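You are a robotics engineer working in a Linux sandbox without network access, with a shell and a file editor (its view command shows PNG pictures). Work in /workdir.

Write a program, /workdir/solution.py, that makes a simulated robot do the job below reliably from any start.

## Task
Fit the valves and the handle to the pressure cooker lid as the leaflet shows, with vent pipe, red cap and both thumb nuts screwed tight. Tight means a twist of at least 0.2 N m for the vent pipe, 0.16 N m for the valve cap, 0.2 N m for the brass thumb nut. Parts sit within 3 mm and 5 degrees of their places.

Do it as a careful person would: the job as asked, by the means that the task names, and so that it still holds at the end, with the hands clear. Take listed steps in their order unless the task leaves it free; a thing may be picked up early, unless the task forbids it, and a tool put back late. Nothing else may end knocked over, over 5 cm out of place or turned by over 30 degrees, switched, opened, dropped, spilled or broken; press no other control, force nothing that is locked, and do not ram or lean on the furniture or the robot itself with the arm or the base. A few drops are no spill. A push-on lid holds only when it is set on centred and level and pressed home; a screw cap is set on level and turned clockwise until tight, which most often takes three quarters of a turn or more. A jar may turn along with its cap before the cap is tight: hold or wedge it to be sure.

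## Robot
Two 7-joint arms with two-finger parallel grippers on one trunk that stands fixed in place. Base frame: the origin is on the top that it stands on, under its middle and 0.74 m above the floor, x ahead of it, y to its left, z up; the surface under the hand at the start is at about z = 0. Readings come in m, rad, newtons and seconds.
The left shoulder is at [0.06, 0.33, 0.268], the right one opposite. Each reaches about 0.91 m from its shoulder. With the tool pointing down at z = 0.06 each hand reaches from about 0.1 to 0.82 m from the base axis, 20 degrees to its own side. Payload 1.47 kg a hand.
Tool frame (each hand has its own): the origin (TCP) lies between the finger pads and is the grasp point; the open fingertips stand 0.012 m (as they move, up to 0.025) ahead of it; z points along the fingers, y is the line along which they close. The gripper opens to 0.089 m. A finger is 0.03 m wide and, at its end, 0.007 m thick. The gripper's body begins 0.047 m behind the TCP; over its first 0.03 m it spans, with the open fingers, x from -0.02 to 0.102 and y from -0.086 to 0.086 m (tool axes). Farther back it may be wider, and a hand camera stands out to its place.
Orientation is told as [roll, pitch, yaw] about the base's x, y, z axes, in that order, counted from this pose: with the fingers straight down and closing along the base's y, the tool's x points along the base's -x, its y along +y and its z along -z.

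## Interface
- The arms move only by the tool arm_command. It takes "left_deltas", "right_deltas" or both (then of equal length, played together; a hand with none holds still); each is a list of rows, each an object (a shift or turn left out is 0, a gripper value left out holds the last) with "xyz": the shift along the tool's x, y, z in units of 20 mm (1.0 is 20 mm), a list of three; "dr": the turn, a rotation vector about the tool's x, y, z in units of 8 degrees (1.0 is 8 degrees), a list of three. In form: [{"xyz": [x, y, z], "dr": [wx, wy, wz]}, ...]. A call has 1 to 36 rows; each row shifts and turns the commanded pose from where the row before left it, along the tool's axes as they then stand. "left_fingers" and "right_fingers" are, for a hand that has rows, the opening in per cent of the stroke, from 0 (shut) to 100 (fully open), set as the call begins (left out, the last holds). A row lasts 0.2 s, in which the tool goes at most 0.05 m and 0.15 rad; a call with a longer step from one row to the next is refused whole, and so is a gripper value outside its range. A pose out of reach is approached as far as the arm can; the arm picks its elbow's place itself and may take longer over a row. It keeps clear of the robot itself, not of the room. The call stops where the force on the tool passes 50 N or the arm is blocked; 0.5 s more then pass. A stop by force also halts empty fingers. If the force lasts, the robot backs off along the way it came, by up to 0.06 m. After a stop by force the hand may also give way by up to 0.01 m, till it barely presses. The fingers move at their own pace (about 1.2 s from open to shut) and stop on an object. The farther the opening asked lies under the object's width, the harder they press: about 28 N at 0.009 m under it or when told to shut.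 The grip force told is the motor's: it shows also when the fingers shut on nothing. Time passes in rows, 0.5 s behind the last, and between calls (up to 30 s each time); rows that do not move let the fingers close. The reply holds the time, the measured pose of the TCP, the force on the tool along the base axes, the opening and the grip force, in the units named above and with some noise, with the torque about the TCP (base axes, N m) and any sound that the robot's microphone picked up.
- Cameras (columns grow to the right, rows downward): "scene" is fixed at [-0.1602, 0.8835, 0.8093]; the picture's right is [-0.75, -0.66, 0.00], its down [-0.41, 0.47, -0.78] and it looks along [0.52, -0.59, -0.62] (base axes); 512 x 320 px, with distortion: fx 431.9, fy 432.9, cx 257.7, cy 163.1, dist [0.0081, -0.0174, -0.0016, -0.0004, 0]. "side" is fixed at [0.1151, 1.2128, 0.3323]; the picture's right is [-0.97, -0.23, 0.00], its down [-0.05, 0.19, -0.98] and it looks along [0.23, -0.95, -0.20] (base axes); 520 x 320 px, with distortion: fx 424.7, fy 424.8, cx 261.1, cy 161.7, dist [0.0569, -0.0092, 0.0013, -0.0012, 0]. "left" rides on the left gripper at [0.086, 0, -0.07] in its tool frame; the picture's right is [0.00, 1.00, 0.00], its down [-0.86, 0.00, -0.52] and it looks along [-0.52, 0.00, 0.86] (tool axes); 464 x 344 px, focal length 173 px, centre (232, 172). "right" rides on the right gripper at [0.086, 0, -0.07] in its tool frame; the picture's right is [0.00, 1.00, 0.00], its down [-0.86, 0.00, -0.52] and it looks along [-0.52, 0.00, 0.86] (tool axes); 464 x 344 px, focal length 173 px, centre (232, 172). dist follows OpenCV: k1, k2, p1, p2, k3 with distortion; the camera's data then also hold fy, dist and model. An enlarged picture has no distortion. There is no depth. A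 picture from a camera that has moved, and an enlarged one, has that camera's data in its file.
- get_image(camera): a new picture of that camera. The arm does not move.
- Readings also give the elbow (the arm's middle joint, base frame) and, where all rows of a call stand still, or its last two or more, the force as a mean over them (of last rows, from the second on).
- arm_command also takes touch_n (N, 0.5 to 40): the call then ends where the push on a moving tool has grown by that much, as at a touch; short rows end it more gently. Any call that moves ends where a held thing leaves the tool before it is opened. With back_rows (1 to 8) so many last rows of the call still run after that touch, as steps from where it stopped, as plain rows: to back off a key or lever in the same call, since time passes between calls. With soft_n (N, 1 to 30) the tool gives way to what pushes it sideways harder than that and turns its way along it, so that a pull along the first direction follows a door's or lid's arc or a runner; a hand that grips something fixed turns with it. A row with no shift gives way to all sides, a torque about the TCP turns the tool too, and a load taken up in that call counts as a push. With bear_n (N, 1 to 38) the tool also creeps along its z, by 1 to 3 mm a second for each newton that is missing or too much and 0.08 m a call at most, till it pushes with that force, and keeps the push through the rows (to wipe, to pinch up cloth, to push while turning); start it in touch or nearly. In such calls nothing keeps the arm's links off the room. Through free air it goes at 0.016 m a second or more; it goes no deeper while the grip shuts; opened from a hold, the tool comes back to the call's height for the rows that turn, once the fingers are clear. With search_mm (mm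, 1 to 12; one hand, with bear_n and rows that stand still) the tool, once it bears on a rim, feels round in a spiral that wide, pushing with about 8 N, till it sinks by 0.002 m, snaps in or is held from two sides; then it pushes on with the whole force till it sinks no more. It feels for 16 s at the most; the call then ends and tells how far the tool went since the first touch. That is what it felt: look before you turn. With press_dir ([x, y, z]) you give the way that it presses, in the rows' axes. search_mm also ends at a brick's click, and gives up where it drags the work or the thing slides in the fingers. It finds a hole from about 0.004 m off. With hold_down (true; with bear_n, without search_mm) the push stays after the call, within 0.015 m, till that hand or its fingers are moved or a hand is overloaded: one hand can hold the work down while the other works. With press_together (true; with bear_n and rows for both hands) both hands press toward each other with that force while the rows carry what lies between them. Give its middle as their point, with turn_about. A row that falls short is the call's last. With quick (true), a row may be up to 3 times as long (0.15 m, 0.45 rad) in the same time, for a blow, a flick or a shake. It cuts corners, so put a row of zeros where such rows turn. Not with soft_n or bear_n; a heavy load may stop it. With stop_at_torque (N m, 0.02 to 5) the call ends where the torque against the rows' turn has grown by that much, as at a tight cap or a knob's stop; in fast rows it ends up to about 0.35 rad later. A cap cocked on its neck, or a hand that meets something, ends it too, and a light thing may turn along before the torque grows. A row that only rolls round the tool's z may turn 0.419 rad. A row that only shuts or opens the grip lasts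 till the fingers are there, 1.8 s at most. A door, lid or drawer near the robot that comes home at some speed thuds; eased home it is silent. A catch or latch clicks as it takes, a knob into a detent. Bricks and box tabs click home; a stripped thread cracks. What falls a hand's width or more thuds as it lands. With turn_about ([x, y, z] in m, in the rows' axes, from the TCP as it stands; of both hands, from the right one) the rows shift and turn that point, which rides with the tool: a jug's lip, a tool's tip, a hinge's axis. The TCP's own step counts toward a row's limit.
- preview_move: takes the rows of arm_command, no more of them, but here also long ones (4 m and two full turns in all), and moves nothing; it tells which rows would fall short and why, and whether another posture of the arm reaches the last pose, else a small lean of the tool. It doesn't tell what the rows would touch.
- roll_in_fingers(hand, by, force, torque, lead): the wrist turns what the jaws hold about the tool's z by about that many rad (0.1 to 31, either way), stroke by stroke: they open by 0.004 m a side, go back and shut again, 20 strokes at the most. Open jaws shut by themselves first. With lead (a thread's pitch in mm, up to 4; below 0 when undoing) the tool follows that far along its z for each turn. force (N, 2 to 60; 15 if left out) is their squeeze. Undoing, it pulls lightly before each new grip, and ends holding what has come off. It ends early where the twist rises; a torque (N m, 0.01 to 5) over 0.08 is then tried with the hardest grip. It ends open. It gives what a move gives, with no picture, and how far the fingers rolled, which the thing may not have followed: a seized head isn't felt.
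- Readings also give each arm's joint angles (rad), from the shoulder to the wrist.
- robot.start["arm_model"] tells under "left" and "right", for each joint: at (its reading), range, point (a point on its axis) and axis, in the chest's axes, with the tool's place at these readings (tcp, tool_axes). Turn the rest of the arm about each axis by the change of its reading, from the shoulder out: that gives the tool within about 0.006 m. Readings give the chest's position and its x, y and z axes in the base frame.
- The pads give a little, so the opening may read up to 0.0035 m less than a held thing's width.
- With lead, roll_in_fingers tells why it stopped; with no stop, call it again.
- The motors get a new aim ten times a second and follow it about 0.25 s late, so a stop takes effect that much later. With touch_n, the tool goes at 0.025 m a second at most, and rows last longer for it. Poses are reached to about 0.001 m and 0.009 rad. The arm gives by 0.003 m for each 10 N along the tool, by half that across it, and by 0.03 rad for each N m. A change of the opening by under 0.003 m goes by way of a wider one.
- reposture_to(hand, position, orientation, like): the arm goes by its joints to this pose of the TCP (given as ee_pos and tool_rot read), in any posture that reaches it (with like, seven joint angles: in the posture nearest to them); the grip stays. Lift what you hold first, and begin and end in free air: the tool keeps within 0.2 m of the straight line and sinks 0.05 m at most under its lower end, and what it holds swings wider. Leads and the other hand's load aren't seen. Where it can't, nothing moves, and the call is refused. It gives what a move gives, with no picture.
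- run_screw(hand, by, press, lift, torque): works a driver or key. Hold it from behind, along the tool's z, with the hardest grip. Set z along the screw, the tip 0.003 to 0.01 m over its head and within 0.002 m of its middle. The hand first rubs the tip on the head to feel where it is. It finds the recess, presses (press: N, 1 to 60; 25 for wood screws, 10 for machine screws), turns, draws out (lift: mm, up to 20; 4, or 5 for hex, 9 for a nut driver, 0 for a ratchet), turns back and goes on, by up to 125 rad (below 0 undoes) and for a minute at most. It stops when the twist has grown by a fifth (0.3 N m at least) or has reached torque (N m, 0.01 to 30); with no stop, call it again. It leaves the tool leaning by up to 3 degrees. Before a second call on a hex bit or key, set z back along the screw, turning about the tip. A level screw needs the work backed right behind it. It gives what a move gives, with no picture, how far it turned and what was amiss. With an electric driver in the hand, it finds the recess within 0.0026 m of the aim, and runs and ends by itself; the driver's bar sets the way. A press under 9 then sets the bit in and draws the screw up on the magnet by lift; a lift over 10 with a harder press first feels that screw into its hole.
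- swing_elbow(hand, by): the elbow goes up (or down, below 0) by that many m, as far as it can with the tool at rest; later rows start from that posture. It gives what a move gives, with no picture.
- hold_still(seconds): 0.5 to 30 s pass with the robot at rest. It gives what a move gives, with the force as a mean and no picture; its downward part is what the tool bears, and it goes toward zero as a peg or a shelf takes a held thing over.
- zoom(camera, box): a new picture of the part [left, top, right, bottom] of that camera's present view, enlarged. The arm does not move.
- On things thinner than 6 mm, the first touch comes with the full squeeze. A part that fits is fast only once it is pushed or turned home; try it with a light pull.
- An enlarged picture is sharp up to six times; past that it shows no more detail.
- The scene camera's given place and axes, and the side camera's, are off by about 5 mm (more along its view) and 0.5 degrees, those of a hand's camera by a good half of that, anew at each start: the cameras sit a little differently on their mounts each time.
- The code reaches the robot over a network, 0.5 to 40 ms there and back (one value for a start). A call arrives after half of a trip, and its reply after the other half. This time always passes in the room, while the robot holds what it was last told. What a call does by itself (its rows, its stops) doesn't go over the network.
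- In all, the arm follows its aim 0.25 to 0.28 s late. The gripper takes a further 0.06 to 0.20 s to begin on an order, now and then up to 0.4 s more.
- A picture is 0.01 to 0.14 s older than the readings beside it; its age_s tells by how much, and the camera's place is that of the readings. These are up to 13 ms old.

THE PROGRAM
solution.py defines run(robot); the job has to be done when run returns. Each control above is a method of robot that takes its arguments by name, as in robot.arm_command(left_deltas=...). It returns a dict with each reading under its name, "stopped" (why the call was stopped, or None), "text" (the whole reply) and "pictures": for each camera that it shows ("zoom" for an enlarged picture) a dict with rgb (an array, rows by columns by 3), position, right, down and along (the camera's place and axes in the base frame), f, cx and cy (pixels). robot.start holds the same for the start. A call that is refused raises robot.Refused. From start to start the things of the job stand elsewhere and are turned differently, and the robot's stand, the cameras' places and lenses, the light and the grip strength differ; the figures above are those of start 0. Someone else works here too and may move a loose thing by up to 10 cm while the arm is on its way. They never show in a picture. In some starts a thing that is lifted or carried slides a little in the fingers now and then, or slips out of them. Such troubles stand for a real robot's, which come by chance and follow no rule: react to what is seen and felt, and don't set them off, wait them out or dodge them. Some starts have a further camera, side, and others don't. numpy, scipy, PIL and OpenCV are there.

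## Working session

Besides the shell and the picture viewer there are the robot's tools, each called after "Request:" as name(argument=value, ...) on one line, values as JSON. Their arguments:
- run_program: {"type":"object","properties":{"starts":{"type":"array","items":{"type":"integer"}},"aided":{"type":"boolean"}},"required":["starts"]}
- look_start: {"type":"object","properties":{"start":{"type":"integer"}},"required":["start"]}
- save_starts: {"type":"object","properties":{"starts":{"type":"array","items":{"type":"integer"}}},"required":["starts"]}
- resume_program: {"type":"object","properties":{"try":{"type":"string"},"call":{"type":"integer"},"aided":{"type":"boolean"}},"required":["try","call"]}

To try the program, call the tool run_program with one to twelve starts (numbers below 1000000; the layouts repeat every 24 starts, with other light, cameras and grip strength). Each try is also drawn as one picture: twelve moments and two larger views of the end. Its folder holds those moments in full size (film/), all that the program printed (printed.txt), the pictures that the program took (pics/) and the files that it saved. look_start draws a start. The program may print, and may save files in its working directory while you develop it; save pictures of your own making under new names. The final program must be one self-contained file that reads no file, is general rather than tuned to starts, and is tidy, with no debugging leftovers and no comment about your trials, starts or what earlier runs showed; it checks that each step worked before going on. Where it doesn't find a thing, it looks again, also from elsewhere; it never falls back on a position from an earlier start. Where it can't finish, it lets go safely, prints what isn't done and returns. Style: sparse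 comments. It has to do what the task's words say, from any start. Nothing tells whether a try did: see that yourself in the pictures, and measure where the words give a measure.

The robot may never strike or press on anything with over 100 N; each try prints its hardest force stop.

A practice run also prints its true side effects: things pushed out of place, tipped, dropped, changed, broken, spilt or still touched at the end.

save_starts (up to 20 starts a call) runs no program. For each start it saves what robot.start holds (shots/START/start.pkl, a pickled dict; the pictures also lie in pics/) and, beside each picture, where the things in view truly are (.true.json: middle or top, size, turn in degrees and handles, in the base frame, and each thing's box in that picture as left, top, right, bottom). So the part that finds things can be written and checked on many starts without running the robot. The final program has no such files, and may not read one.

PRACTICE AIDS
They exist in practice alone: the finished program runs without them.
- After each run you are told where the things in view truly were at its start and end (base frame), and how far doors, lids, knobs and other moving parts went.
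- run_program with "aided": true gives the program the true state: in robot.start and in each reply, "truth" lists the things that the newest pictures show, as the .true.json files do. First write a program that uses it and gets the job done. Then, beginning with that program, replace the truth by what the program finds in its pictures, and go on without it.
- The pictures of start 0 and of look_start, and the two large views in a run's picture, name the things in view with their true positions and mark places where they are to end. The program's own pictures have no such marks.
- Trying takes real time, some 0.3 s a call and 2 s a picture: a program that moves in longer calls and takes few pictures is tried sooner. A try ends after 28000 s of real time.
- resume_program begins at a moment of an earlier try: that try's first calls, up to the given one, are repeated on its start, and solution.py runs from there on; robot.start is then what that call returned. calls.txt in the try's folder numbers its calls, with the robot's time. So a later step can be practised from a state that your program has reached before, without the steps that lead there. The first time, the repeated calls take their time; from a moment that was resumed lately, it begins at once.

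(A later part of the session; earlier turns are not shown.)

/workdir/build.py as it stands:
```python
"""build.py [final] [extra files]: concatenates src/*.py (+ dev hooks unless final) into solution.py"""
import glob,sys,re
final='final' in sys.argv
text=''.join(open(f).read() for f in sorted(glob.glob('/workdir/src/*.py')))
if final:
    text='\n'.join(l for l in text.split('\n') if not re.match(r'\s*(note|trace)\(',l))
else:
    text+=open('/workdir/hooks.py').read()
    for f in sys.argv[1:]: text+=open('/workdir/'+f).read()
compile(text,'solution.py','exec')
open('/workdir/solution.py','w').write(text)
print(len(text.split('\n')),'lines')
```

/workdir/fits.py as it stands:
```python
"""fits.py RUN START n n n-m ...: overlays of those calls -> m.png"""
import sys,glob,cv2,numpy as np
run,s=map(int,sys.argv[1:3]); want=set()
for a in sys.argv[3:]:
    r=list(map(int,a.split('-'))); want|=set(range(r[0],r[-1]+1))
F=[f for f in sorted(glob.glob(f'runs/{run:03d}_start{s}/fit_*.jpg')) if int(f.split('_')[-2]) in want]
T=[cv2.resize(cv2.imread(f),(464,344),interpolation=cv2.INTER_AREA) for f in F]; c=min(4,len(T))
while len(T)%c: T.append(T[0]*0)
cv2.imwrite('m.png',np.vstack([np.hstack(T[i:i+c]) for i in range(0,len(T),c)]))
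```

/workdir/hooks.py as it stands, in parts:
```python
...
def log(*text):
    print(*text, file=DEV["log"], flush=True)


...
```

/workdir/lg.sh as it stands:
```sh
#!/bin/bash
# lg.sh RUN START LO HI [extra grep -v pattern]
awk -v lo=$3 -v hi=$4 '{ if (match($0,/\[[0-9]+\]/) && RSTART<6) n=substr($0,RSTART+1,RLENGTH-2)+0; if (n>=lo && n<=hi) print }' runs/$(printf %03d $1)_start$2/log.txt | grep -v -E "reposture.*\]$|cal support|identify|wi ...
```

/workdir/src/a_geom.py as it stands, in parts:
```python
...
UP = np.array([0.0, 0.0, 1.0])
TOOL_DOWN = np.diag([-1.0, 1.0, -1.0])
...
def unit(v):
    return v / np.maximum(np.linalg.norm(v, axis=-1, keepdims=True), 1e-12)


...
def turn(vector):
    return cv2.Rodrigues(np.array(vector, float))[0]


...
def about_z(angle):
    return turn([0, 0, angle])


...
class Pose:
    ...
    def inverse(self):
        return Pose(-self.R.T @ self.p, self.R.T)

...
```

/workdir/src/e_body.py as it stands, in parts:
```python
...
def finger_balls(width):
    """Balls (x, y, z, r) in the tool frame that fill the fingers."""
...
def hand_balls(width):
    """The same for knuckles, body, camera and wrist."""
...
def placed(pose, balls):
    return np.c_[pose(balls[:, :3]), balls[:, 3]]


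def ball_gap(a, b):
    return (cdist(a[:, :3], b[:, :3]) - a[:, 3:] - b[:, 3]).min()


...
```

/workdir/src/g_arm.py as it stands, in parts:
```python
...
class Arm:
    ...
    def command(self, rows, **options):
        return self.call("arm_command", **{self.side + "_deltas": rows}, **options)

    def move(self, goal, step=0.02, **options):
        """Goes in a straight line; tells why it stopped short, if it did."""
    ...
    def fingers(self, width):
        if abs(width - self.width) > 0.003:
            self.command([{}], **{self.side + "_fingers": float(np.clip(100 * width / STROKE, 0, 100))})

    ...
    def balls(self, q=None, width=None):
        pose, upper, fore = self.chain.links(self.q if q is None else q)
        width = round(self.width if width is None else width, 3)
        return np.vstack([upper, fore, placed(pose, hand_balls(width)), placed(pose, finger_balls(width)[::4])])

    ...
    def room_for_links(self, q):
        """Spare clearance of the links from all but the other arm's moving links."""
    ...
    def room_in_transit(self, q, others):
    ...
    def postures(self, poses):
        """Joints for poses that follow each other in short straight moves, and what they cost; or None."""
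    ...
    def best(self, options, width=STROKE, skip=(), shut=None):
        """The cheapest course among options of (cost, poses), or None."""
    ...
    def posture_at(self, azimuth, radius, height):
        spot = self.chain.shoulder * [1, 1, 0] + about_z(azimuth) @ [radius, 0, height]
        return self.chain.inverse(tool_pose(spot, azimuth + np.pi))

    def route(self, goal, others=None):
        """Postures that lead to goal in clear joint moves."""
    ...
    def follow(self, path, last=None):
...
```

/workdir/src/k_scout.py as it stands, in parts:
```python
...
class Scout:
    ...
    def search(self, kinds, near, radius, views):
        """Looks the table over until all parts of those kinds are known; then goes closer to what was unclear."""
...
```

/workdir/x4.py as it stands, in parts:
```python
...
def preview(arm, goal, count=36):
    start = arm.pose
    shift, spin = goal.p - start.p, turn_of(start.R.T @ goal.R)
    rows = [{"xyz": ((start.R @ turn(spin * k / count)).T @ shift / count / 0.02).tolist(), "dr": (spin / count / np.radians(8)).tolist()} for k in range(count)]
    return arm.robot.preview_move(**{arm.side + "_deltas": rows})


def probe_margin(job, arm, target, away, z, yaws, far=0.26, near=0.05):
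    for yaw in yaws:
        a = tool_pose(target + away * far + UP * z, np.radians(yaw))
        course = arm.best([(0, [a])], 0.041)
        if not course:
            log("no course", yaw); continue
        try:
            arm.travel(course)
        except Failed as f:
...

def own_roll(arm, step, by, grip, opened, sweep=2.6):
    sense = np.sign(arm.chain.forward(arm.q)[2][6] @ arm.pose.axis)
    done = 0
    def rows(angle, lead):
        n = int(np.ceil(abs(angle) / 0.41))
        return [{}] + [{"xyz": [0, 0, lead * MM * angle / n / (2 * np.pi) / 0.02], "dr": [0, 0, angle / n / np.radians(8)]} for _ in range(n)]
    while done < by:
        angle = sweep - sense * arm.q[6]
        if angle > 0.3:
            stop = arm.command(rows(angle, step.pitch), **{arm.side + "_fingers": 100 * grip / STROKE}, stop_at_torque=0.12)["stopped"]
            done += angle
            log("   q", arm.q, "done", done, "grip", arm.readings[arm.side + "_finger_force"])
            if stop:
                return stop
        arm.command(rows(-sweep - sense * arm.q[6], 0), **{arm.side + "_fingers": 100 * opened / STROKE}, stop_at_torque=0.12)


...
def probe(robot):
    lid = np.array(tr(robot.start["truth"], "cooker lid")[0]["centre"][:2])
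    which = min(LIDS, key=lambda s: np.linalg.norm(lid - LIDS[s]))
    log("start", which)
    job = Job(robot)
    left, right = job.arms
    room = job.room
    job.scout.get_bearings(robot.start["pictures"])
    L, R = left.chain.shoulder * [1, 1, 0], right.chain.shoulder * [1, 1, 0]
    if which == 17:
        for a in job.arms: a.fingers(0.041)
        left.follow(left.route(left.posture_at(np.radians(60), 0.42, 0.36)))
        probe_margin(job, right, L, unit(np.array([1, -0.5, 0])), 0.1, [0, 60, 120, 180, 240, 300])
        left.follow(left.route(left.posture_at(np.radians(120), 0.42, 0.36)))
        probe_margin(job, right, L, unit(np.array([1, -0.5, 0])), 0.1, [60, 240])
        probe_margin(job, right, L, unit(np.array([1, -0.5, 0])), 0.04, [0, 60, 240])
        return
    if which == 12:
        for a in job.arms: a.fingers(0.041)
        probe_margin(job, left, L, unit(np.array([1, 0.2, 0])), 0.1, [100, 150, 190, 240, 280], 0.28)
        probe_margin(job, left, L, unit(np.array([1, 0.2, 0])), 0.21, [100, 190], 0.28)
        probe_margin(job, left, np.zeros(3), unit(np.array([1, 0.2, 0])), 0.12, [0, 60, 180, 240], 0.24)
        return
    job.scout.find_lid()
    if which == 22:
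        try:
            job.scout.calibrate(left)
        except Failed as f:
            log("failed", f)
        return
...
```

View /workdir/runs/018_start17/film.png

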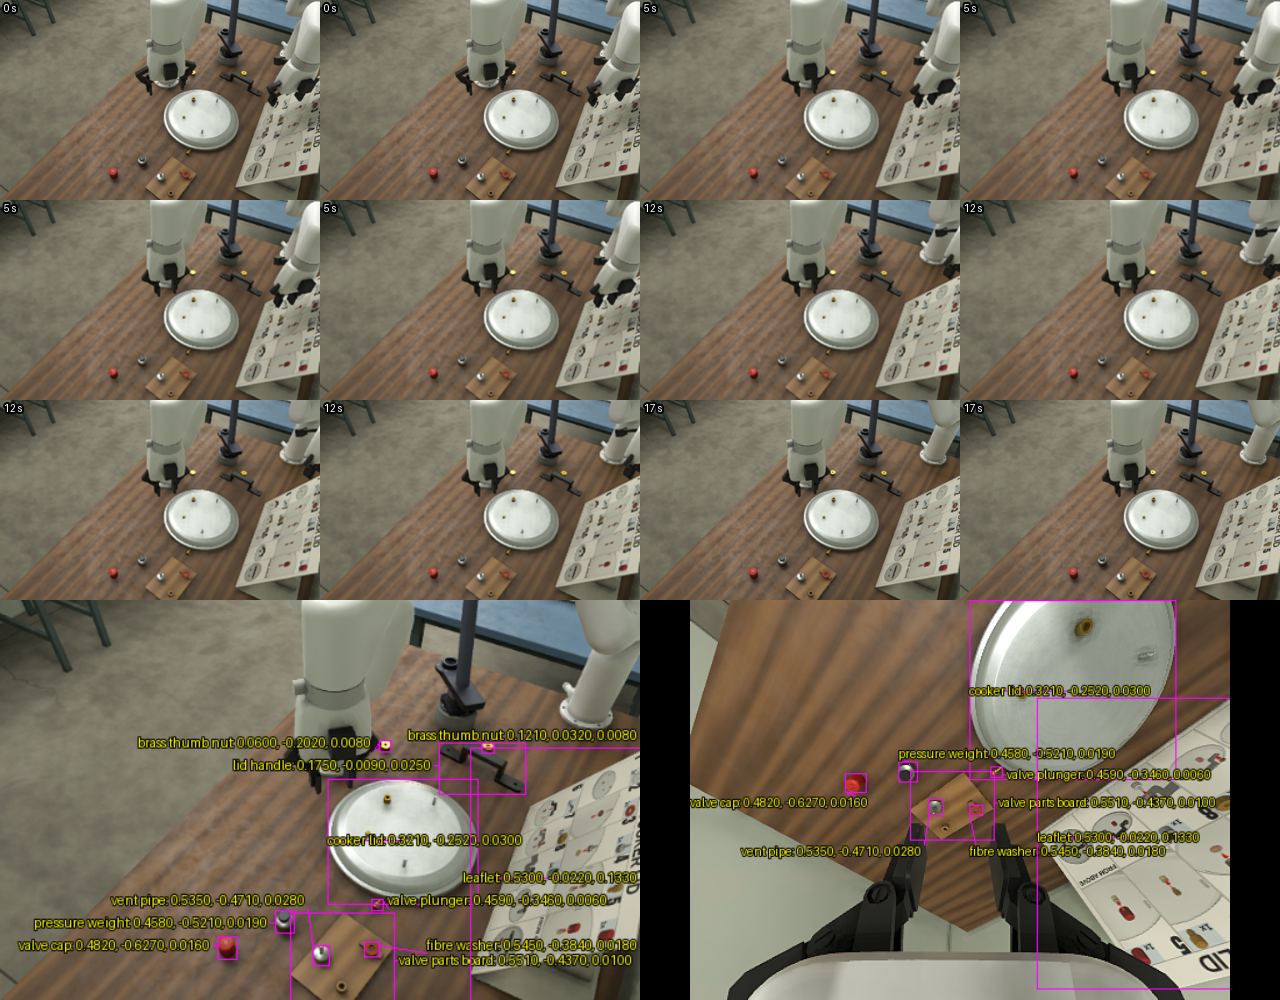

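```bash
cd /workdir; for s in 2 4; do echo "--- $s"; grep -A2 -E "roll_in|SETB|=====" runs/018_start$s/log.txt | grep -E "roll_in|SETB|=====|^ +q " | sed -E "s/\{'by.*\} p=/p=/; s/ M=\[[^]]*\]//" | cut -c1-190; done; echo; grep -E "arm_comma \{'(left|right)_fingers': 2[34]|arm_comma \{'(left|right)_fingers': 34|OWN|roll_in|^ +q |SETB|====|truth.*lid" runs/018_start11/log.txt | sed -E "s/\{'by.*\} p=/p=/; s/\{'(left|right)_fingers': ([0-9]+)[^}]*\}/\2/; s/arm_comma//" | cut -c1-170 | head -70
```

```text
--- 2
 [75] ===== step=handle real=171
 [94] SETBACK why=the handle is no longer in the fingers
 [160] ===== step=first thumb nut real=384
   [198] t=331 l roll_in_f p=[ 469.66 -182.12   79.74] w=38.7 F=[0.5, -0.1, -0.1] fingers rolled: 9.407 strokes: 4
   q [ 0.47  0.91  0.67  1.3  -0.57  1.12 -2.77]
   [199] t=370 l roll_in_f p=[ 469.56 -181.82   78.64] w=38.7 F=[-1.1, -0.5, 0.0] fingers rolled: 9.407 strokes: 4
   q [ 0.44  0.92  0.7   1.3  -0.6   1.12 -2.75]
   [200] t=409 l roll_in_f p=[ 469.16 -181.32   76.74] w=38.7 F=[-0.2, -0.5, -1.2] fingers rolled: 9.407 strokes: 4
   q [ 0.44  0.93  0.71  1.3  -0.61  1.13 -2.72]
   [201] t=448 l roll_in_f p=[ 469.16 -181.42   76.94] w=38.7 F=[0.1, -0.4, -1.2] fingers rolled: 9.407 strokes: 4
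   q [ 0.44  0.93  0.71  1.3  -0.61  1.13 -2.7 ]
   [202] t=474 l roll_in_f p=[ 469.46 -181.82   76.64] w=39.0 F=[-1.2, 0.2, 0.8] fingers rolled: 1.012 strokes: 2 stopped: the twist at the wrist rose to the torque asked for
   q [ 0.77  0.8   0.19  1.33 -0.16  1.02  0.07]
 [209] ===== step=second thumb nut real=689
   [238] t=545 l roll_in_f p=[356.27 -52.95  79.04] w=37.9 F=[0.7, 0.0, 0.6] fingers rolled: 9.407 strokes: 4
   q [ 0.07  0.41  0.87  2.15 -0.46  0.77 -2.72]
   [239] t=585 l roll_in_f p=[356.67 -52.45  77.54] w=37.9 F=[0.3, -0.2, -0.5] fingers rolled: 9.407 strokes: 4
   q [ 0.05  0.42  0.89  2.16 -0.48  0.76 -2.69]
   [240] t=638 l roll_in_f p=[360.67 -49.75  83.64] w=0.0 F=[0.1, 0.9, 0.2] fingers rolled: 3.491 strokes: 2 stopped: the grip shut on nothing
   q [ 0.47  0.28  0.45  2.17 -0.22  0.72 -0.09]
--- 4
 [62] ===== step=handle real=150
 [127] ===== step=first thumb nut real=317
   [189] t=333 r roll_in_f p=[ 450.37 -272.53   78.73] w=38.0 F=[0.4, 0.4, -0.3] fingers rolled: 9.407 strokes: 5
   q [0.1  0.02 0.04 2.51 0.   0.62 0.1 ]
   [190] t=373 r roll_in_f p=[ 450.37 -272.43   77.03] w=38.0 F=[-0.2, -1.4, -0.2] fingers rolled: 9.407 strokes: 5
   q [ 0.08  0.02  0.07  2.51 -0.01  0.62  0.09]
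   [191] t=412 r roll_in_f p=[ 450.37 -272.03   75.43] w=38.0 F=[0.1, 0.2, 0.8] fingers rolled: 9.407 strokes: 5
   q [ 0.07  0.02  0.07  2.51 -0.01  0.61  0.07]
   [192] t=452 r roll_in_f p=[ 449.47 -271.93   73.53] w=38.0 F=[-0.6, 0.4, 0.6] fingers rolled: 9.407 strokes: 5
   q [ 0.07  0.03  0.07  2.51 -0.02  0.61  0.05]
   [193] t=479 r roll_in_f p=[ 450.27 -272.03   72.23] w=38.0 F=[-0.4, -0.4, 0.9] fingers rolled: 2.077 strokes: 4 stopped: the twist at the wrist rose to the torque asked for
   q [ 0.12  0.03  0.03  2.51 -0.02  0.6   2.3 ]
 [200] ===== step=second thumb nut real=724
   [234] t=558 l roll_in_f p=[ 324.21 -154.17   78.88] w=38.7 F=[-0.2, -0.3, 0.8] fingers rolled: 9.407 strokes: 4
   q [ 0.37  0.62  0.8   1.86 -0.57  0.91 -2.69]
   [235] t=597 l roll_in_f p=[ 325.01 -154.17   77.18] w=39.4 F=[0.3, -0.5, 0.0] fingers rolled: 9.407 strokes: 4
   q [ 0.33  0.65  0.86  1.86 -0.63  0.92 -2.63]
   [236] t=636 l roll_in_f p=[ 325.41 -154.47   76.48] w=39.3 F=[0.0, -0.7, 0.9] fingers rolled: 9.407 strokes: 4
   q [ 0.31  0.67  0.88  1.86 -0.65  0.93 -2.6 ]
   [237] t=676 l roll_in_f p=[ 325.31 -153.97   75.38] w=38.2 F=[0.9, -0.3, 0.2] fingers rolled: 9.407 strokes: 4
   q [ 0.3   0.67  0.89  1.87 -0.66  0.92 -2.57]
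   [238] t=710 l roll_in_f p=[ 325.41 -154.07   75.48] w=38.2 F=[-0.1, -0.4, -0.5] fingers rolled: 1.85 strokes: 4 stopped: the twist at the wrist rose to the torque asked for
   q [ 0.64  0.51  0.48  1.88 -0.33  0.82 -0.46]

      truth {'oker lid': ([383, -163, 30], 0), 'e washer': ([529, -395, 18], 0), 'e weight': ([741, -384, 19], 0), ' plunger': ([523, -309, 11], 0), 'd handle': ([137, 29
 [63] ===== step=handle real=136
 [104] ===== step=first thumb nut real=240
      truth {'oker lid': ([382, -163, 30], 0), 'd handle': ([408, -138, 61], 0), 'humb nut': ([466, -203, 57], 0)}
   [140] t=207 l  23 p=[ 466.42 -202.52   79.64] w=25.1 F=[-0.4, -0.5, -1.3] M=[0.0, -0.04, 0.0]
   q [ 0.61  0.92  0.5   1.2  -0.44  1.13 -2.39] done 2.694 grip 14.4
   [141] t=211 l  34 p=[ 466.12 -202.72   79.14] w=30.5 F=[1.0, -0.4, -0.1] M=[0.01, -0.01, 0.03]
   [142] t=214 l  23 p=[ 466.32 -202.52   77.94] w=24.7 F=[2.8, -0.6, 0.5] M=[0.02, -0.04, -0.02]
   q [ 0.62  0.91  0.48  1.21 -0.42  1.11 -2.23] done 7.521 grip 15.1
   [143] t=218 l  34 p=[ 467.12 -202.72   77.04] w=30.5 F=[0.8, -0.2, -0.5] M=[0.02, 0.05, 0.01]
   [144] t=222 l  23 p=[ 466.32 -202.52   76.14] w=26.2 F=[0.1, -1.4, 0.5] M=[-0.02, -0.02, -0.01]
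   q [ 0.63  0.91  0.46  1.21 -0.4   1.11 -2.22] done 12.338999999999999 grip 18.3
   [145] t=226 l  34 p=[ 466.12 -202.62   77.04] w=29.9 F=[-1.1, -0.9, -0.5] M=[-0.02, -0.01, -0.01]
   [146] t=230 l  23 p=[ 466.42 -202.62   76.54] w=25.4 F=[0.1, 0.8, 2.3] M=[0.02, 0.03, -0.02]
   q [ 0.62  0.92  0.48  1.21 -0.42  1.11 -2.23] done 17.169999999999998 grip 17.0
   [147] t=233 l  34 p=[ 465.22 -202.72   75.04] w=30.3 F=[-1.1, 0.2, -0.3] M=[0.0, -0.02, 0.02]
   [148] t=237 l  23 p=[ 466.92 -202.42   74.54] w=24.8 F=[3.5, -0.2, -0.5] M=[0.0, 0.0, 0.02]
   q [ 0.63  0.91  0.46  1.22 -0.41  1.09 -2.22] done 21.985 grip 16.2
   [149] t=240 l  34 p=[ 465.82 -203.72   74.74] w=30.4 F=[-0.1, -0.8, -0.2] M=[0.0, -0.05, 0.0]
   [150] t=244 l  23 p=[ 466.32 -202.62   73.54] w=25.8 F=[-1.0, -0.3, 1.8] M=[0.05, 0.06, -0.01]
   q [ 0.62  0.92  0.48  1.21 -0.42  1.1  -2.23] done 26.819 grip 18.3
   [151] t=247 l  34 p=[ 467.02 -201.12   73.24] w=30.2 F=[-0.2, 0.0, -0.1] M=[-0.01, 0.01, -0.02]
   [152] t=250 l  23 p=[ 465.72 -202.72   72.64] w=25.6 F=[-1.7, 2.6, 2.5] M=[0.02, 0.03, 0.0]
   q [ 0.62  0.92  0.49  1.21 -0.43  1.1  -2.23] done 31.651 grip 17.0
   [153] t=254 l  34 p=[ 465.72 -202.82   71.14] w=30.0 F=[-0.1, -0.4, 0.4] M=[0.01, -0.01, 0.01]
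   [154] t=258 l  23 p=[ 466.52 -202.92   70.04] w=25.0 F=[2.8, 2.5, -0.6] M=[0.03, 0.05, 0.04]
   q [ 0.6   0.94  0.52  1.2  -0.46  1.11 -2.23] done 36.497 grip 15.3
   [155] t=261 l  34 p=[ 466.72 -202.82   70.74] w=30.1 F=[0.7, -0.3, -0.7] M=[0.01, -0.02, 0.01]
   [156] t=263 l  23 p=[ 466.72 -202.52   70.04] w=25.4 F=[0.8, -1.6, -0.9] M=[0.0, 0.02, 0.05] stopped in row 6 (left hand): the torque grew by the amount asked; the com
   q [ 1.    0.87 -0.13  1.23  0.11  1.05  0.96] done 41.324 grip 17.9
OWN stopped in row 6 (left hand): the torque grew by the amount asked; the commanded pose is now the measured one
   [157] t=278 l roll_in_f p=[ 466.72 -202.32   69.14] w=38.7 F=[0.0, 0.3, 0.6] M=[0.0, -0.02, -0.01] fingers rolled: 0.908 strokes: 2 stopped: the twist at the wrist ros
   q [ 0.98  0.87 -0.09  1.22  0.08  1.05  0.91]
 [165] ===== step=second thumb nut real=448
 [181] SETBACK why=the nut is not where it was
   [232] t=391 l  23 p=[350.07 -75.28  80.63] w=24.7 F=[2.4, -0.5, -0.9] M=[-0.05, -0.04, 0.03]
   q [ 0.56  0.33  0.41  2.11 -0.19  0.74 -2.48] done 2.209 grip 16.6
   [233] t=395 l  34 p=[349.77 -75.18  81.43] w=30.6 F=[0.2, 0.3, -0.1] M=[0.02, -0.03, -0.03]
   [234] t=399 l  23 p=[349.67 -75.28  80.63] w=24.7 F=[-0.5, 1.4, 3.9] M=[0.01, 0.02, 0.01]
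   q [ 0.6   0.32  0.37  2.11 -0.17  0.74 -2.37] done 7.17 grip 15.6
   [235] t=402 l  34 p=[349.47 -74.58  79.43] w=30.7 F=[0.4, 0.1, 0.6] M=[0.0, -0.02, -0.01]
      truth {'oker lid': ([382, -162, 30], 0), 'd handle': ([408, -137, 61], 0), 'humb nut1': ([349, -75, 56], 0)}
   [236] t=406 l  23 p=[348.17 -74.58  78.53] w=24.9 F=[-2.2, 0.6, 1.0] M=[-0.01, 0.0, 0.01]
   q [ 0.6   0.32  0.36  2.12 -0.17  0.73 -2.37] done 12.135 grip 15.6
   [237] t=410 l  34 p=[349.87 -75.38  77.03] w=30.2 F=[-0.4, -0.1, -0.6] M=[-0.04, -0.01, 0.03]
   [238] t=414 l  23 p=[349.27 -75.08  76.33] w=24.9 F=[-1.7, 2.6, 1.6] M=[-0.07, 0.03, 0.02]
   q [ 0.57  0.34  0.39  2.11 -0.19  0.73 -2.33] done 17.089 grip 15.1
   [239] t=417 l  34 p=[350.27 -74.08  77.23] w=30.5 F=[0.2, -0.2, -0.5] M=[-0.01, 0.03, 0.02]
   [240] t=421 l  23 p=[348.67 -74.78  76.23] w=25.3 F=[-0.5, 2.0, 1.9] M=[0.03, 0.0, 0.0]
   q [ 0.6   0.33  0.37  2.12 -0.18  0.73 -2.35] done 22.032999999999998 grip 17.4
   [241] t=424 l  34 p=[349.27 -74.88  74.73] w=30.6 F=[-0.1, -0.3, 0.3] M=[0.04, -0.04, -0.01]
   [242] t=428 l  23 p=[348.27 -74.58  73.83] w=25.5 F=[-3.1, 1.2, -0.2] M=[-0.03, 0.05, 0.01]
   q [ 0.61  0.34  0.35  2.12 -0.17  0.72 -2.36] done 26.973 grip 18.3
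   [243] t=432 l  34 p=[350.17 -75.18  74.83] w=30.3 F=[-0.2, 0.5, -0.2] M=[-0.02, 0.02, -0.01]
   [244] t=436 l  23 p=[349.97 -75.18  73.43] w=26.1 F=[-0.5, 0.8, 2.8] M=[-0.02, 0.02, 0.02]
   q [ 0.57  0.34  0.39  2.11 -0.2   0.72 -2.34] done 31.948 grip 16.0
   [245] t=440 l  34 p=[349.77 -75.18  73.03] w=30.2 F=[-0.4, 0.0, 0.1] M=[0.02, 0.0, 0.02]
   [246] t=443 l  23 p=[349.37 -74.88  72.23] w=26.0 F=[-0.1, 1.8, 3.1] M=[0.04, 0.0, 0.01]
   q [ 0.58  0.34  0.38  2.12 -0.2   0.72 -2.33] done 36.873000000000005 grip 16.6
   [247] t=447 l  34 p=[349.57 -74.88  71.23] w=30.0 F=[-0.7, 0.2, -0.2] M=[0.02, 0.0, 0.02]
   [248] t=449 l  23 p=[349.07 -74.78  71.63] w=24.8 F=[0.4, 0.1, 0.6] M=[-0.05, 0.0, -0.15] stopped in row 5 (left hand): the torque grew by the amount asked; the comman
   q [ 1.13  0.33 -0.18  2.12  0.09  0.71  1.29] done 41.794000000000004 grip 15.7
OWN stopped in row 5 (left hand): the torque grew by the amount asked; the commanded pose is now the measured one
   [249] t=460 l roll_in_f p=[349.27 -74.68  71.53] w=38.1 F=[-0.7, -1.3, 0.1] M=[0.01, -0.03, 0.0] fingers rolled: 0.017 strokes: 2 stopped: the twist at the wrist rose 
   q [ 1.1   0.32 -0.15  2.12  0.07  0.71  1.14]
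```

```bash
cd /workdir; W=170 ./lg.sh 18 6 60 140 "examine $|inspect $" | cut -c1-170 | head -80
```

```text
 [76] ===== step=handle real=175
 [85] examine handle merit=1.16 d=[0.01 0.24 0. ] axis=[ 0. -0. 1.] views=2
 [85] plan side=right cost=0.01 place=direct
 [86] t=128 r {'right_fingers': 47.1} p=[225.15 -32.45 171.81] w=42.1 F=[-0.2, -0.5, 0.2]
 [88] t=132 r {'touch_n': 5} p=[205.15 58.05 82.11] w=42.1 F=[0.0, -0.4, 1.0]
 [90] take handle support=0.8 d=[-0.95 0.46 0. ] p=[204.85 57.27 24.6 ]
 [91] t=134 r {} p=[205.4 56.31 75.9 ] w=42.1 F=[-0.3, -0.3, 0.0]
 [92] t=135 r {} p=[204.3 57.81 75.5 ] w=42.1 F=[0.1, 0.4, 0.2]
 [93] t=136 r {'touch_n': 4} p=[205.4 57.01 57.7 ] w=42.1 F=[-0.2, -0.4, 0.8]
 [94] t=138 r {'right_fingers': 0.0} p=[205. 57.01 57.3 ] w=26.1 F=[0.4, -0.1, 0.0]
 truth {'d handle': ([205, 57, 25], 0)}
 truth {'d handle': ([205, 56, 25], 0)}
 [96] load support=0.84 free=[0 1] d=[-0.67 0. -0. ] tilt=[-0. 0. 0.]
 truth {'d handle': ([205, 57, 95], 0)}
 [97] t=140 r {} p=[205.23 57.29 126.7 ] w=26.1 F=[0.0, -0.4, -1.2]
 truth {'d handle': ([325, -63, 61], 0)}
 [98] t=143 r reposture {} p=[ 350.63 -114.21 146.8 ] w=0.0 F=[0.4, 1.6, -1.2] stopped (right hand): the held thing left the tool; the commanded pose is now the measured 
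 [98] SETBACK why=the handle is no longer in the fingers
 [103] lid rim=0.87 support=0.81 p=[ 328.26 -140.84 0. ] yaw=136.38
 [134] examine handle merit=0.06 d=[-1.37 0.32 0. ] axis=[-0. 0. 1.] views=2
 [134] SETBACK why=the handle is not where it was
Traceback (most recent call last):
 File "solution.py", line 2085, in run
 probe(robot)
 ~~~~~^^^^^^^
 File "solution.py", line 2159, in probe
 job.persist(job.fit, step, tries=2)
 ~~~~~~~~~~~^^^^^^^^^^^^^^^^^^^^^^^^
 File "solution.py", line 1921, in persist
 raise failure
 File "solution.py", line 1917, in persist
 return action(*arguments)
 File "solution.py", line 1878, in fit
 arm = self.fetch(step)
 File "solution.py", line 1793, in fetch
 self.scout.examine(thing, [course.arm] if course else self.arms, yaw_of(course.poses[1]) if course else 0)
 ~~~~~~~~~~~~~~~~~~^^^^^^^^^^^^^^^^^^^^^^^^^^^^^^^^^^^^^^^^^^^^^^^^^^^^^^^^^^^^^^^^^^^^^^^^^^^^^^^^^^^^^^^^
 File "solution.py", line 1638, in examine
 raise Failed(f"the {thing.kind} is not where it was")
<run_path>.Failed: the handle is not where it was

real 334.1
```

```bash
cd /workdir; grep -vE "reposture.*\]$" runs/018_start6/log.txt | awk '/\[98\] SETB/,/Trace/' | cut -c1-150; echo; grep -vE "reposture.*\]$" runs/018_start2/log.txt | awk '/\[93\]/,/\[160\]/' | cut -c1-150 | grep -vE "arm_comma \{\}" | head -50; cat src/j_find.py; python3 fits.py 18 6 103-134
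```

```text
 [98] SETBACK why=the handle is no longer in the fingers
 [103] lid rim=0.87 support=0.81 p=[ 328.26 -140.84    0.  ] yaw=136.38
 [106] wide side=left p=[ 0.39 -0.14  0.24]
 [107] identify handle merit=0.06 p=[315.54 -39.91  24.6 ] axis=[-0. -0.  1.]
 [110] wide side=right p=[ 0.27 -0.39  0.24]
 [115] identify handle merit=0.06 p=[264.02 -44.55  24.6 ] axis=[ 0. -0.  1.]
 [118] wide side=right p=[ 0.3  -0.09  0.24]
 [121] wide side=right p=[ 0.22 -0.03  0.24]
 [127] wide side=right p=[ 0.6  -0.13  0.24]
 [128] identify handle merit=1.11 p=[327.38 -63.37  61.1 ] axis=[0. 0. 1.]
 [134] examine handle merit=0.06 d=[-1.37  0.32  0.  ] axis=[-0.  0.  1.] views=2
 [134] examine 
 [134] SETBACK why=the handle is not where it was
Traceback (most recent call last):

 [93] load support=0.86 free=[0 1] d=[ 0.24  0.08 -0.  ] tilt=[ 0.  0. -0.]
      truth {'d handle': ([157, 53, 25], 0)}
 [94] SETBACK why=the handle is no longer in the fingers
   [95] t=133 r reposture {} p=[163.18  57.99 126.64] w=0.0 F=[-0.5, -0.4, -0.6] M=[-0.02, 0.01, 0.0] stopped (right hand): the held thing left the to
 [105] lid rim=0.89 support=0.88 p=[ 387.07 -136.25    0.  ] yaw=131.23
 [108] wide side=left p=[ 0.19 -0.11  0.24]
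 [109] identify handle merit=1.17 p=[155.59  51.9   24.6 ] axis=[-0. -0.  1.]
 [118] examine handle merit=1.19 d=[0.54 1.37 0.  ] axis=[-0.  0.  1.] views=2
 [118] examine 
 [118] plan side=right cost=0.35 place=direct
   [120] t=183 r arm_comma {'right_fingers': 47.19101123595506} p=[156.67  54.08 126.69] w=41.4 F=[0.7, -0.4, -0.8] M=[-0.01, -0.04, 0.0]
   [121] t=185 r arm_comma {'touch_n': 5} p=[156.17  52.98  82.19] w=41.3 F=[0.6, -0.3, 0.5] M=[-0.02, 0.0, 0.02]
 [123] take handle support=0.91 d=[-0.21  0.65 -0.  ] p=[155.92  53.91  24.6 ]
   [129] t=192 r arm_comma {'touch_n': 4} p=[156.09  53.95  56.53] w=41.3 F=[0.0, 0.6, 0.7] M=[0.01, 0.01, -0.01]
   [130] t=194 r arm_comma {'right_fingers': 0.0} p=[156.19  54.35  56.93] w=25.9 F=[-0.2, 1.0, 1.9] M=[-0.16, -0.09, -0.04]
 [132] load support=0.87 free=[0 1] d=[0.13 0.01 0.  ] tilt=[ 0.  0. -0.]
      truth {'d handle': ([157, 53, 96], 0)}
      truth {'d handle': ([413, -113, 110], 0)}
      truth {'d handle': ([413, -112, 110], 0)}
 [136] mark stub support=0.9 d=[1.32 0.48 0.  ]
 [137] mark seat support=0.92 d=[0.73 0.46 0.  ]
 [137] align d=[ 0.86  0.66 -0.  ] turn=0.26 p=[ 387.93 -135.58    0.  ] yaw=131.49
 [138] load support=0.83 free=[0 1] d=[ 0.1  -0.02 -0.  ] tilt=[ 0. -0. -0.]
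 [138] load support=0.85 free=[0 1 2 4] d=[-0.49 -0.37  4.14] tilt=[-0.    2.07 -0.  ]
      truth {'d handle': ([413, -111, 85], 0)}
      truth {'d handle': ([414, -111, 85], 0)}
 [143] above part=[ 0.1  -1.23 27.98]
      truth {'d handle': ([413, -112, 85], 0)}
   [144] t=206 r arm_comma {'touch_n': 3} p=[ 414.14 -112.34  121.7 ] w=25.9 F=[-0.1, -1.3, -1.2] M=[0.0, -0.01, 0.0] stopped in row 2 (right hand): t
 [144] height part=[ 0.1  -0.02 28.28]
      truth {'d handle': ([413, -113, 85], 0)}
   [145] t=207 r arm_comma {'bear_n': 6} p=[ 414.24 -113.14  121.5 ] w=25.9 F=[1.7, -1.3, 1.6] M=[0.14, 0.01, -0.15]
 [145] height part=[-0.57  0.6  28.08]
      truth {'oker lid': ([386, -140, 30], 0), 'd handle': ([412, -118, 61], 1)}
   [146] t=226 r arm_comma {'bear_n': 10, 'search_mm': 4} p=[ 413.14 -119.44   97.  ] w=25.9 F=[1.4, 10.2, 5.8] M=[0.18, -0.26, 0.17] the right tool w
      truth {'oker lid': ([386, -141, 30], 0), 'd handle': ([412, -119, 61], 1)}
 [148] load support=0.77 free=[1 2 4] d=[-0.   -0.53  2.93] tilt=[ 0.    0.91 -0.  ]
 [148] height part=[-5.46  4.53  0.67]
      truth {'d handle': ([412, -118, 61], 0)}
   [149] t=229 r arm_comma {'right_fingers': 43.82022471910113} p=[ 412.87 -119.52   96.91] w=39.2 F=[0.4, 0.4, -0.1] M=[-0.01, 0.02, -0.01]
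 [160] inspect merit=0.94 p=[-3.02  4.82 -0.73] tilt=0.61 other=0.73


# ---------------------------------------------------------------- finding loose things

# colour, the parts that have it, the gap within one spot, and the least and greatest radius of a spot
LOOKS = [("red", {"washer", "cap"}, 0.008, 0, 0.05), ("brass", {"nut", "plunger"}, 0.008, 0, 0.05),
         ("plain", {"handle"}, 0.04, 0.035, 0.2), ("plain", {"vent pipe", "weight"}, 0.008, 0, 0.05)]
COLOUR = {kind: colour for colour, kinds, *_ in LOOKS for kind in kinds}
Spot = namedtuple("Spot", "kinds middle radius")


def grown(mask, radius):
    return cv2.distanceTransform((mask == 0).astype(np.uint8), cv2.DIST_L2, 3) <= radius


def opened(mask, radius):
    return grown(~grown(mask == 0, radius), radius)


def colours(view, room):
    """Masks of the pixels of each colour, and of the lid."""
    c, lid = chroma(view.rgb), view.silhouette(LID.pieces, room.lid)
    scale = view.f[0] / max(view.pose.p[2], 0.05)
    inner = ~grown(~lid, 0.006 * scale)
    red, yellow = np.moveaxis(c - np.where(inner[..., None], view.grey + 0.1, view.wood), -1, 0)
    plain = c[..., 0] < 0.55 * view.wood[0] + 0.45 * view.grey[0]
    light = view.smooth[..., 1]
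    step = max(1, int(0.004 * scale))
    around = cv2.medianBlur(np.clip(light[::step, ::step] * 45, 0, 255).astype(np.uint8), 15) / 45
    shade = cv2.resize(around, tuple(view.size)) - light
    gleam = (view.rgb[..., :2].min(2) > 240) & ~lid
    masks = {"red": (red > 0.25) & (yellow < 0.12), "brass": (yellow > 0.36) | gleam}
    masks["plain"] = np.where(grown(lid, 0.003 * scale), (shade > 0.45) & inner & (red < 0.1) & (yellow < 0.2),
                              plain | (shade > 0.6) & (red < 0) & (yellow < 0.1))
    return masks, lid


class Search:
    """Which parts of the table have been looked over, and what stood out there."""
    CELL = 0.0025

    def __init__(self, room, near, radius):
        self.room = room
        x, y = np.meshgrid(np.arange(-0.35, 1.05, self.CELL), np.arange(-1.1, 1.1, self.CELL), indexing="ij")
        self.points = np.dstack([x, y, np.full_like(x, 0.012)])
        self.points[np.linalg.norm((self.points - room.lid.p)[..., :2], axis=2) < 0.135, 2] += LID.height
        self.seen = np.zeros(x.shape)
        self.coarse = self.points[::8, ::8].reshape(-1, 3)
        away = np.linalg.norm((self.coarse - near)[:, :2], axis=1)
        self.weight = (0.05 + (away < radius) + np.exp(-away / radius)) * room.on_table(self.coarse)
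        self.weight *= LEAFLET.distance(room.leaflet.inverse()(self.coarse)) > 0

    def prospect(self, camera, balls):
        """How much a camera would add to what has been seen of each place."""
        x, y, z = camera.inverse()(self.coarse).T
        ray = self.coarse - camera.p
        distance = np.linalg.norm(ray, axis=1)
        gain = self.weight * np.maximum(0, np.clip(0.45 / distance, 0, 1) ** 2 - 1.3 * self.seen[::8, ::8].ravel())
        gain *= (np.abs(x) < 1.2 * z) & (y > -0.9 * z) & (y < 0.1 * z) & (ray[:, 2] < -0.55 * distance)
        some, centres = gain > 0, balls[:, :3] - camera.p
        along = np.clip(unit(ray[some]) @ centres.T, 0, distance[some, None])
        gain[some] *= ((centres ** 2).sum(1) - along ** 2 > (balls[:, 3] + 0.01) ** 2).all(1)
        return gain

    def next_course(self, arms):
        """The way to the most telling wide view, or None if little is left to see."""
        rated = []
        for arm in arms:
            balls = np.vstack([MAST[:16], arm.chain.column, arm.other.chain.column, arm.other.balls()[::2]])
            for azimuth in np.radians(np.arange(-120, 121, 20) + 20 * arm.whim()):
                for radius in 0.22, 0.34, 0.46, 0.58:
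                    spot = arm.chain.shoulder * [1, 1, 0] + about_z(azimuth) @ [radius, 0, 0.24]
                    for yaw in azimuth + np.radians([60, 100, 140, 180, 220, 260, 300]):
                        pose = tool_pose(spot, yaw)
                        gain = self.prospect(pose @ HAND_CAMERA, balls)
                        rated.append((gain.sum() / (2 + np.linalg.norm(arm.pose.p - spot)), arm, pose, gain))
        for merit, arm, pose, gain in sorted(rated, key=lambda r: -r[0]):
            course = merit > 0.1 and arm.best([(0, [pose])], arm.width)
            if course:
                self.weight[gain > 0] *= 0.4
                return course
        return None

    def spots(self, view):
        room, cells = self.room, 1 / self.CELL
        ray = self.points - view.pose.p
        distance = np.linalg.norm(ray, axis=2)
        uv = view.pixel(self.points)
        shown = view.shows(uv, 2) & (ray[..., 2] < -0.5 * distance) & (view.depth(self.points) > 0.4 * distance)
        masks, lid = colours(view, room)
        known = view.silhouette(LEAFLET.pieces, room.leaflet)
        for shape, pose in room.on_lid.values():
            known |= view.silhouette(shape.pieces, room.lid @ pose)

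        def mapped(mask):
            return (view.sample(mask.astype(np.uint8), uv) > 0) & shown

        lid, known = mapped(lid), grown(mapped(known), 0.006 * cells)
        masks = {colour: mapped(mask) for colour, mask in masks.items()}
        bulky = opened(masks["plain"] | ~shown | lid, 0.026 * cells) & ~lid
        slope = np.hypot(cv2.Sobel(view.smooth, -1, 1, 0), cv2.Sobel(view.smooth, -1, 0, 1)).max(2) / 8
        masks["plain"] &= grown(mapped(slope > 0.13), 0.01 * cells)
        wood = shown & ~lid & ~np.any(list(masks.values()), axis=0)
        free = shown & ~grown(bulky, 0.004 * cells) & ~known & room.on_table(self.points, -0.01)
        self.seen = np.maximum(self.seen, ~grown(~free, 0.008 * cells) * np.clip(0.45 / distance, 0, 1) ** 2)
        found = []
        for colour, kinds, gap, least, most in LOOKS:
            mask = opened(masks[colour] & free, 1.5) if colour == "plain" else masks[colour] & free
            count, labels = cv2.connectedComponents(grown(mask, gap / 2 * cells).astype(np.uint8))
            for k in range(1, count):
                points = self.points[mask & (labels == k)]
                ring = grown(labels == k, 0.008 * cells) & (labels != k)
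                middle = (points.min(0) + points.max(0)) / 2
                radius = np.linalg.norm(points - middle, axis=1).max()
                if len(points) >= 5 and least < radius < most and (wood | lid)[ring].mean() > 0.45:
                    found.append(Spot(kinds, middle, radius))
        return found


def rests(kind):
    """Ways in which a part may lie about."""
    if kind == "handle":
        return [about_z(a) @ turn([roll, 0, 0]) for a in np.radians(np.arange(0, 180, 5))
                for roll in np.radians([0, 90, -90, 180])]
    tilts = {"washer": [30], "nut": [30, 90]}.get(kind, [25, 90])
    turns = [about_z(a) @ about_y(np.radians(tilt)) for tilt in tilts for a in YAWS[::1 if tilt == 90 else 3]]
    return [np.eye(3)] + [about_y(np.pi)] * (kind in ("cap", "plunger", "weight")) + turns


def rating(view, masks, kind, pose):
    """Counts the edges that the picture bears out, and the part's colour within them but not round them."""
    shape, mask = SHAPES[kind], masks[COLOUR[kind]]
    inside = view.silhouette(shape.pieces, pose)
    scale = view.f[0] / view.depth(pose(shape.middle))
    ring = grown(inside, 1.5 + 4 * MM * scale) & ~grown(inside, 1.5 + 1 * MM * scale) & (view.blind == 0)
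    inside &= view.blind == 0
    if not ring.any() or not inside.any() or mask[inside].mean() < 0.2:
        return 0.0
    return view.support(shape, pose) + 0.5 * min(mask[inside].mean(), 0.6) - 0.5 * mask[ring].mean()


def lowered(view, shape, pose, level):
    """The pose that looks the same from the camera and rests at that height."""
    middle = pose(shape.middle)
    return pose.shifted(view.on_level(view.pixel(middle), middle[2] - pose.p[2] + level - shape.lowest(pose.R)) - middle)


def squared(kind, pose):
    """The nearest pose that stands or lies true, if there is one close by."""
    shape, R = SHAPES[kind], pose.R
    if kind in ("washer", "nut") and R[2, 2] < 0:
        R = R @ about_y(np.pi)
    flat = R[:, 1] if kind == "handle" else unit(np.cross(R[:, 2], np.cross(UP, R[:, 2])))
    for direction in R[:, 2], -R[:, 2], flat, -flat:
        if angle_between(direction, UP) < np.radians(8) and direction.any():
            R = aligning(direction, UP) @ R
            break
    return Pose(pose(shape.middle) - R @ shape.middle, R)


def candidates(view, kind, near, within, level):
    shape = SHAPES[kind]
    guesses = [lowered(view, shape, Pose(near - R @ shape.middle, R), level) for R in rests(kind)]
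    upright = [guess for guess in guesses if guess.axis[2] > 0.999]
    return [squared(kind, refine([view], shape, guess, LOOSE, reaches=(5, 3, 2, 2)))
            for guess in slide(view, shape, upright, within, 1) + slide(view, shape, guesses, within, 3)]


def recognise(views, room, kinds, near, within):
    """The part that best explains one or two pictures round a point, and its rating."""
    masks, rated = [colours(view, room)[0] for view in views], []
    for kind, view in product(kinds, views):
        shape = SHAPES[kind]
        for level in room.levels(near, kind):
            for pose in candidates(view, kind, near, within, level):
                rest = lowered(view, shape, pose, level)
                if len(views) > 1:
                    pose = squared(kind, triangulate(views, shape, rest, 0.012))
                    aloft = pose.p[2] + shape.lowest(pose.R) - room.level(pose(shape.middle))
                    rest = pose if aloft > 4 * MM else pose.shifted(-aloft * UP)
                    pose = pose if aloft > -4 * MM else rest
                merit = np.mean([rating(v, mask, kind, pose) for v, mask in zip(views, masks)])
                rated.append((merit + 0.06 * (pose.axis[2] > 0.999), Thing(kind, rest)))
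    return max(rated, key=lambda r: r[0])


def board_under(view, washer):
    """The parts board, if the washer lies on its rib."""
    top = view.on_level(view.pixel(washer.middle), WASHER_ON_BOARD[2] + washer.shape.middle[2]) - washer.shape.middle
    guesses = [Pose(top - R @ WASHER_ON_BOARD, R) for R in map(about_z, np.radians(np.arange(0, 360, 4)))]
    fits = [refine([view], BOARD, guess, RESTING) for guess in slide(view, BOARD, guesses, 0.012)]
    return max(((view.support(BOARD, fit), Thing("board", fit)) for fit in fits), key=lambda r: r[0])
```

View /workdir/m.png

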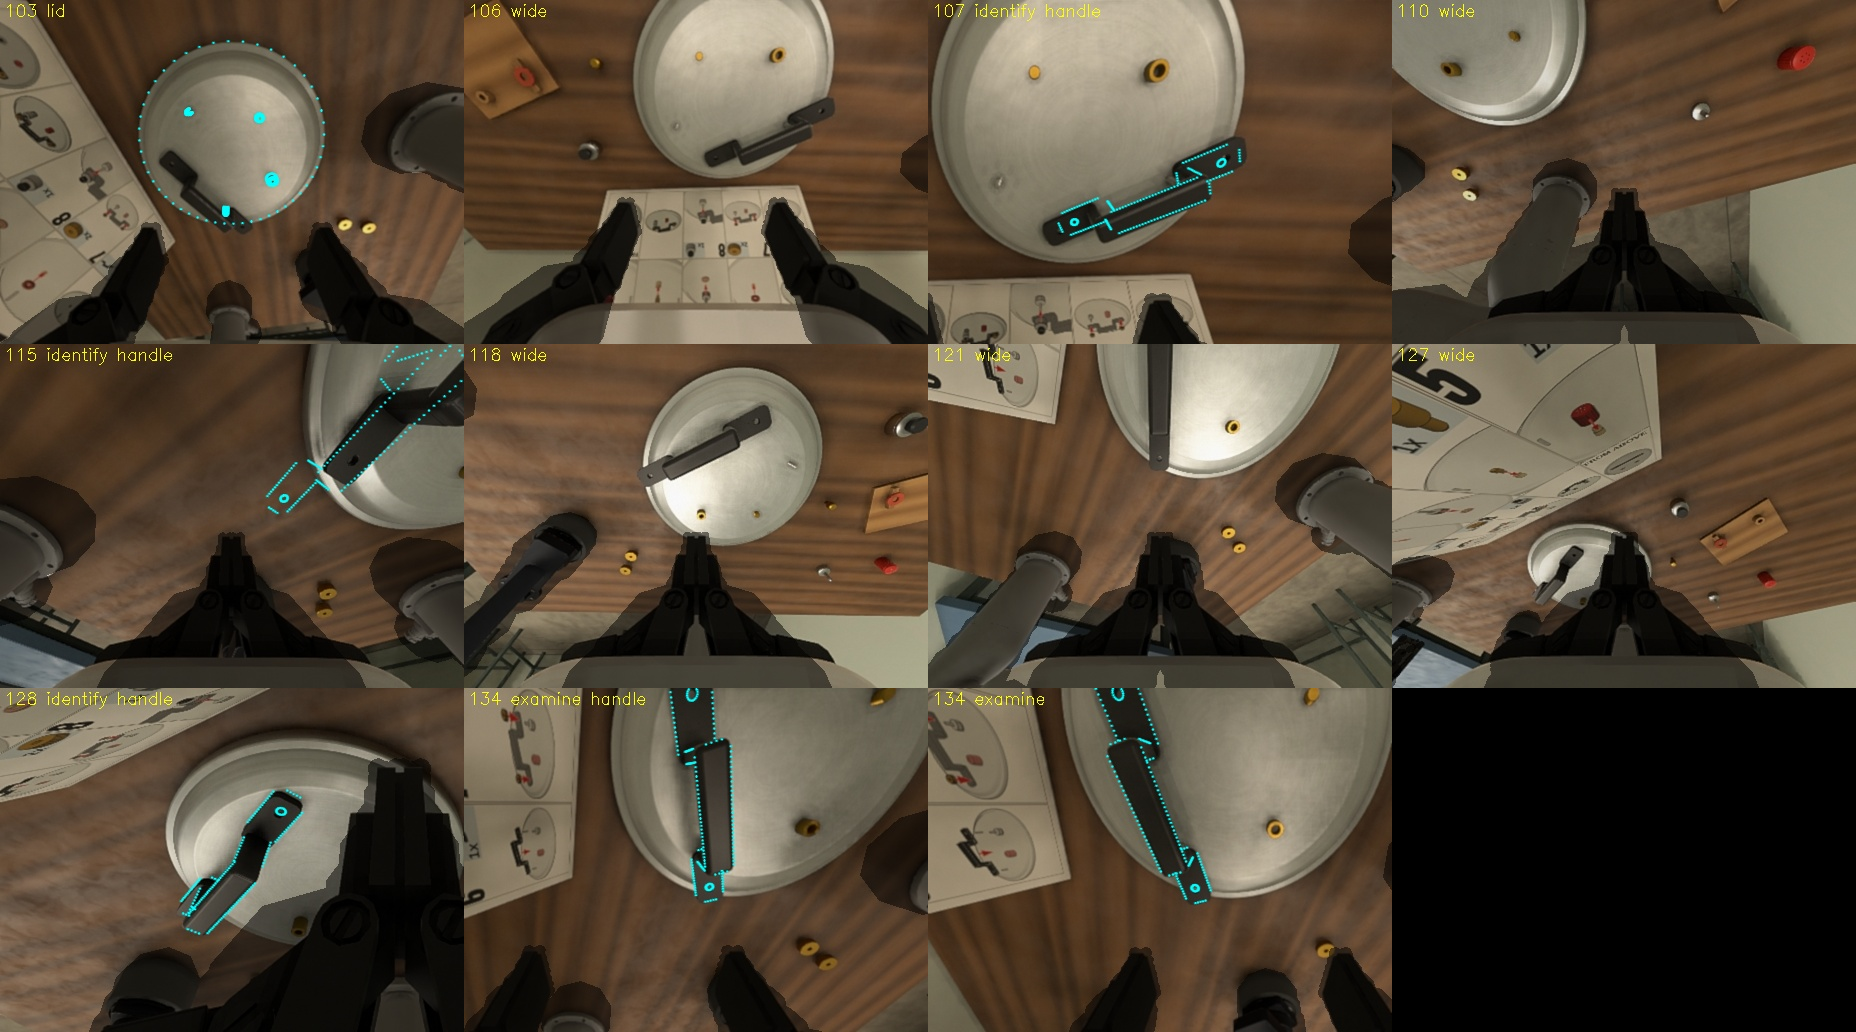

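```bash
cd /workdir; python3 - <<'E'
s=open('x4.py').read()
a=s.index('def probe_margin'); b=s.index('def own_roll')
s=s[:a]+'''def probe_margin(job, arm, target, away, z, yaws, far=0.25, near=0.07, lean=0):
    axis = np.cross(UP, away)
    def at(d, yaw):
        return Pose(target + away * d + UP * z, turn(axis * lean) @ about_z(np.radians(yaw)) @ TOOL_DOWN)
    def gaps_at(q, pose):
        hb = placed(pose, hand_balls(0.041))
        both = np.vstack([hb, placed(pose, finger_balls(0.041))])
        links = np.vstack(arm.chain.links(q)[1:])
        gaps = dict(camera=ball_gap(hb[:4], arm.other.chain.column), wrist=ball_gap(hb[4:8], arm.other.chain.column), box=ball_gap(hb[8:10], arm.other.chain.column), knuckle=ball_gap(both[10:], arm.other.chain.column),
                    other=ball_gap(arm.balls(q), arm.other.balls()), link_col=ball_gap(links, arm.other.chain.column), links=arm.room_for_links(q))
        return gaps, " ".join(f"{k}={v*1000:.0f}" for k, v in gaps.items() if v < 0.06)
    for yaw in yaws:
        a = at(far, yaw)
        course = arm.best([(0, [a])], 0.041)
        if not course:
            log("no course", yaw); continue
        try:
            arm.follow(arm.route(course.postures[0], arm.other.balls()), a)
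        except Failed as f:
            log("failed", f); continue
        reply = preview(arm, at(near, yaw))
        import re
        m = re.search(r"\\(row (\\d+): ([^;]*)", reply["text"])
        d0 = far - (far - near) / 36 * (int(m.group(1)) - 1) if m else near
        q = arm.chain.inverse(at(d0, yaw), arm.q)
        log(f"PREVIEW z={z} yaw={yaw} lean={lean} d={d0:.3f}", m and m.group(2), q is not None and gaps_at(q, at(d0, yaw))[1])
        q = arm.q
        for d in np.arange(min(far - 0.01, d0 + 0.03), d0 - 0.011, -0.005):
            q = arm.chain.inverse(at(d, yaw), q)
            if q is None:
                log("no ik", d); break
            gaps, text = gaps_at(q, at(d, yaw))
            if min(gaps.values()) < 0.002:
                log(f"   MINE stops at d={d:.3f} {text}"); break
            try:
                arm.follow([q], at(d, yaw))
            except Failed as f:
                log(f"   BOUND d={d:.3f} {text}")
                break
        arm.move(a)


'''+s[b:]
a=s.index('    if which == 17:'); b=s.index('\nLIDS')
s=s[:a]+'''    for a in job.arms: a.fingers(0.041)
    mover, parked, target, side = (left, right, R, -1) if which in (9, 2) else (right, left, L, 1)
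    for azimuth in {9: [-100, -80, -60], 2: [-40, -50], 5: [60, 45], 22: [100, 80, 60]}[which]:
        q = parked.posture_at(np.radians(azimuth), 0.35, 0.36)
        if parked.room_in_transit(q, mover.balls()) > 0.02:
            parked.follow(parked.route(q, mover.balls()))
            log("parked", azimuth)
            break
    away = unit(np.array([1, -side * 0.8, 0]))
    probe_margin(job, mover, target, away, 0.1, range(0, 360, 45))
    probe_margin(job, mover, target, away, 0.075, [40, 130, 220, 310], lean=0.4)
'''+s[b:]
open('x4.py','w').write(s)
E
python3 build.py x4.py
```

```text
2121 lines
```

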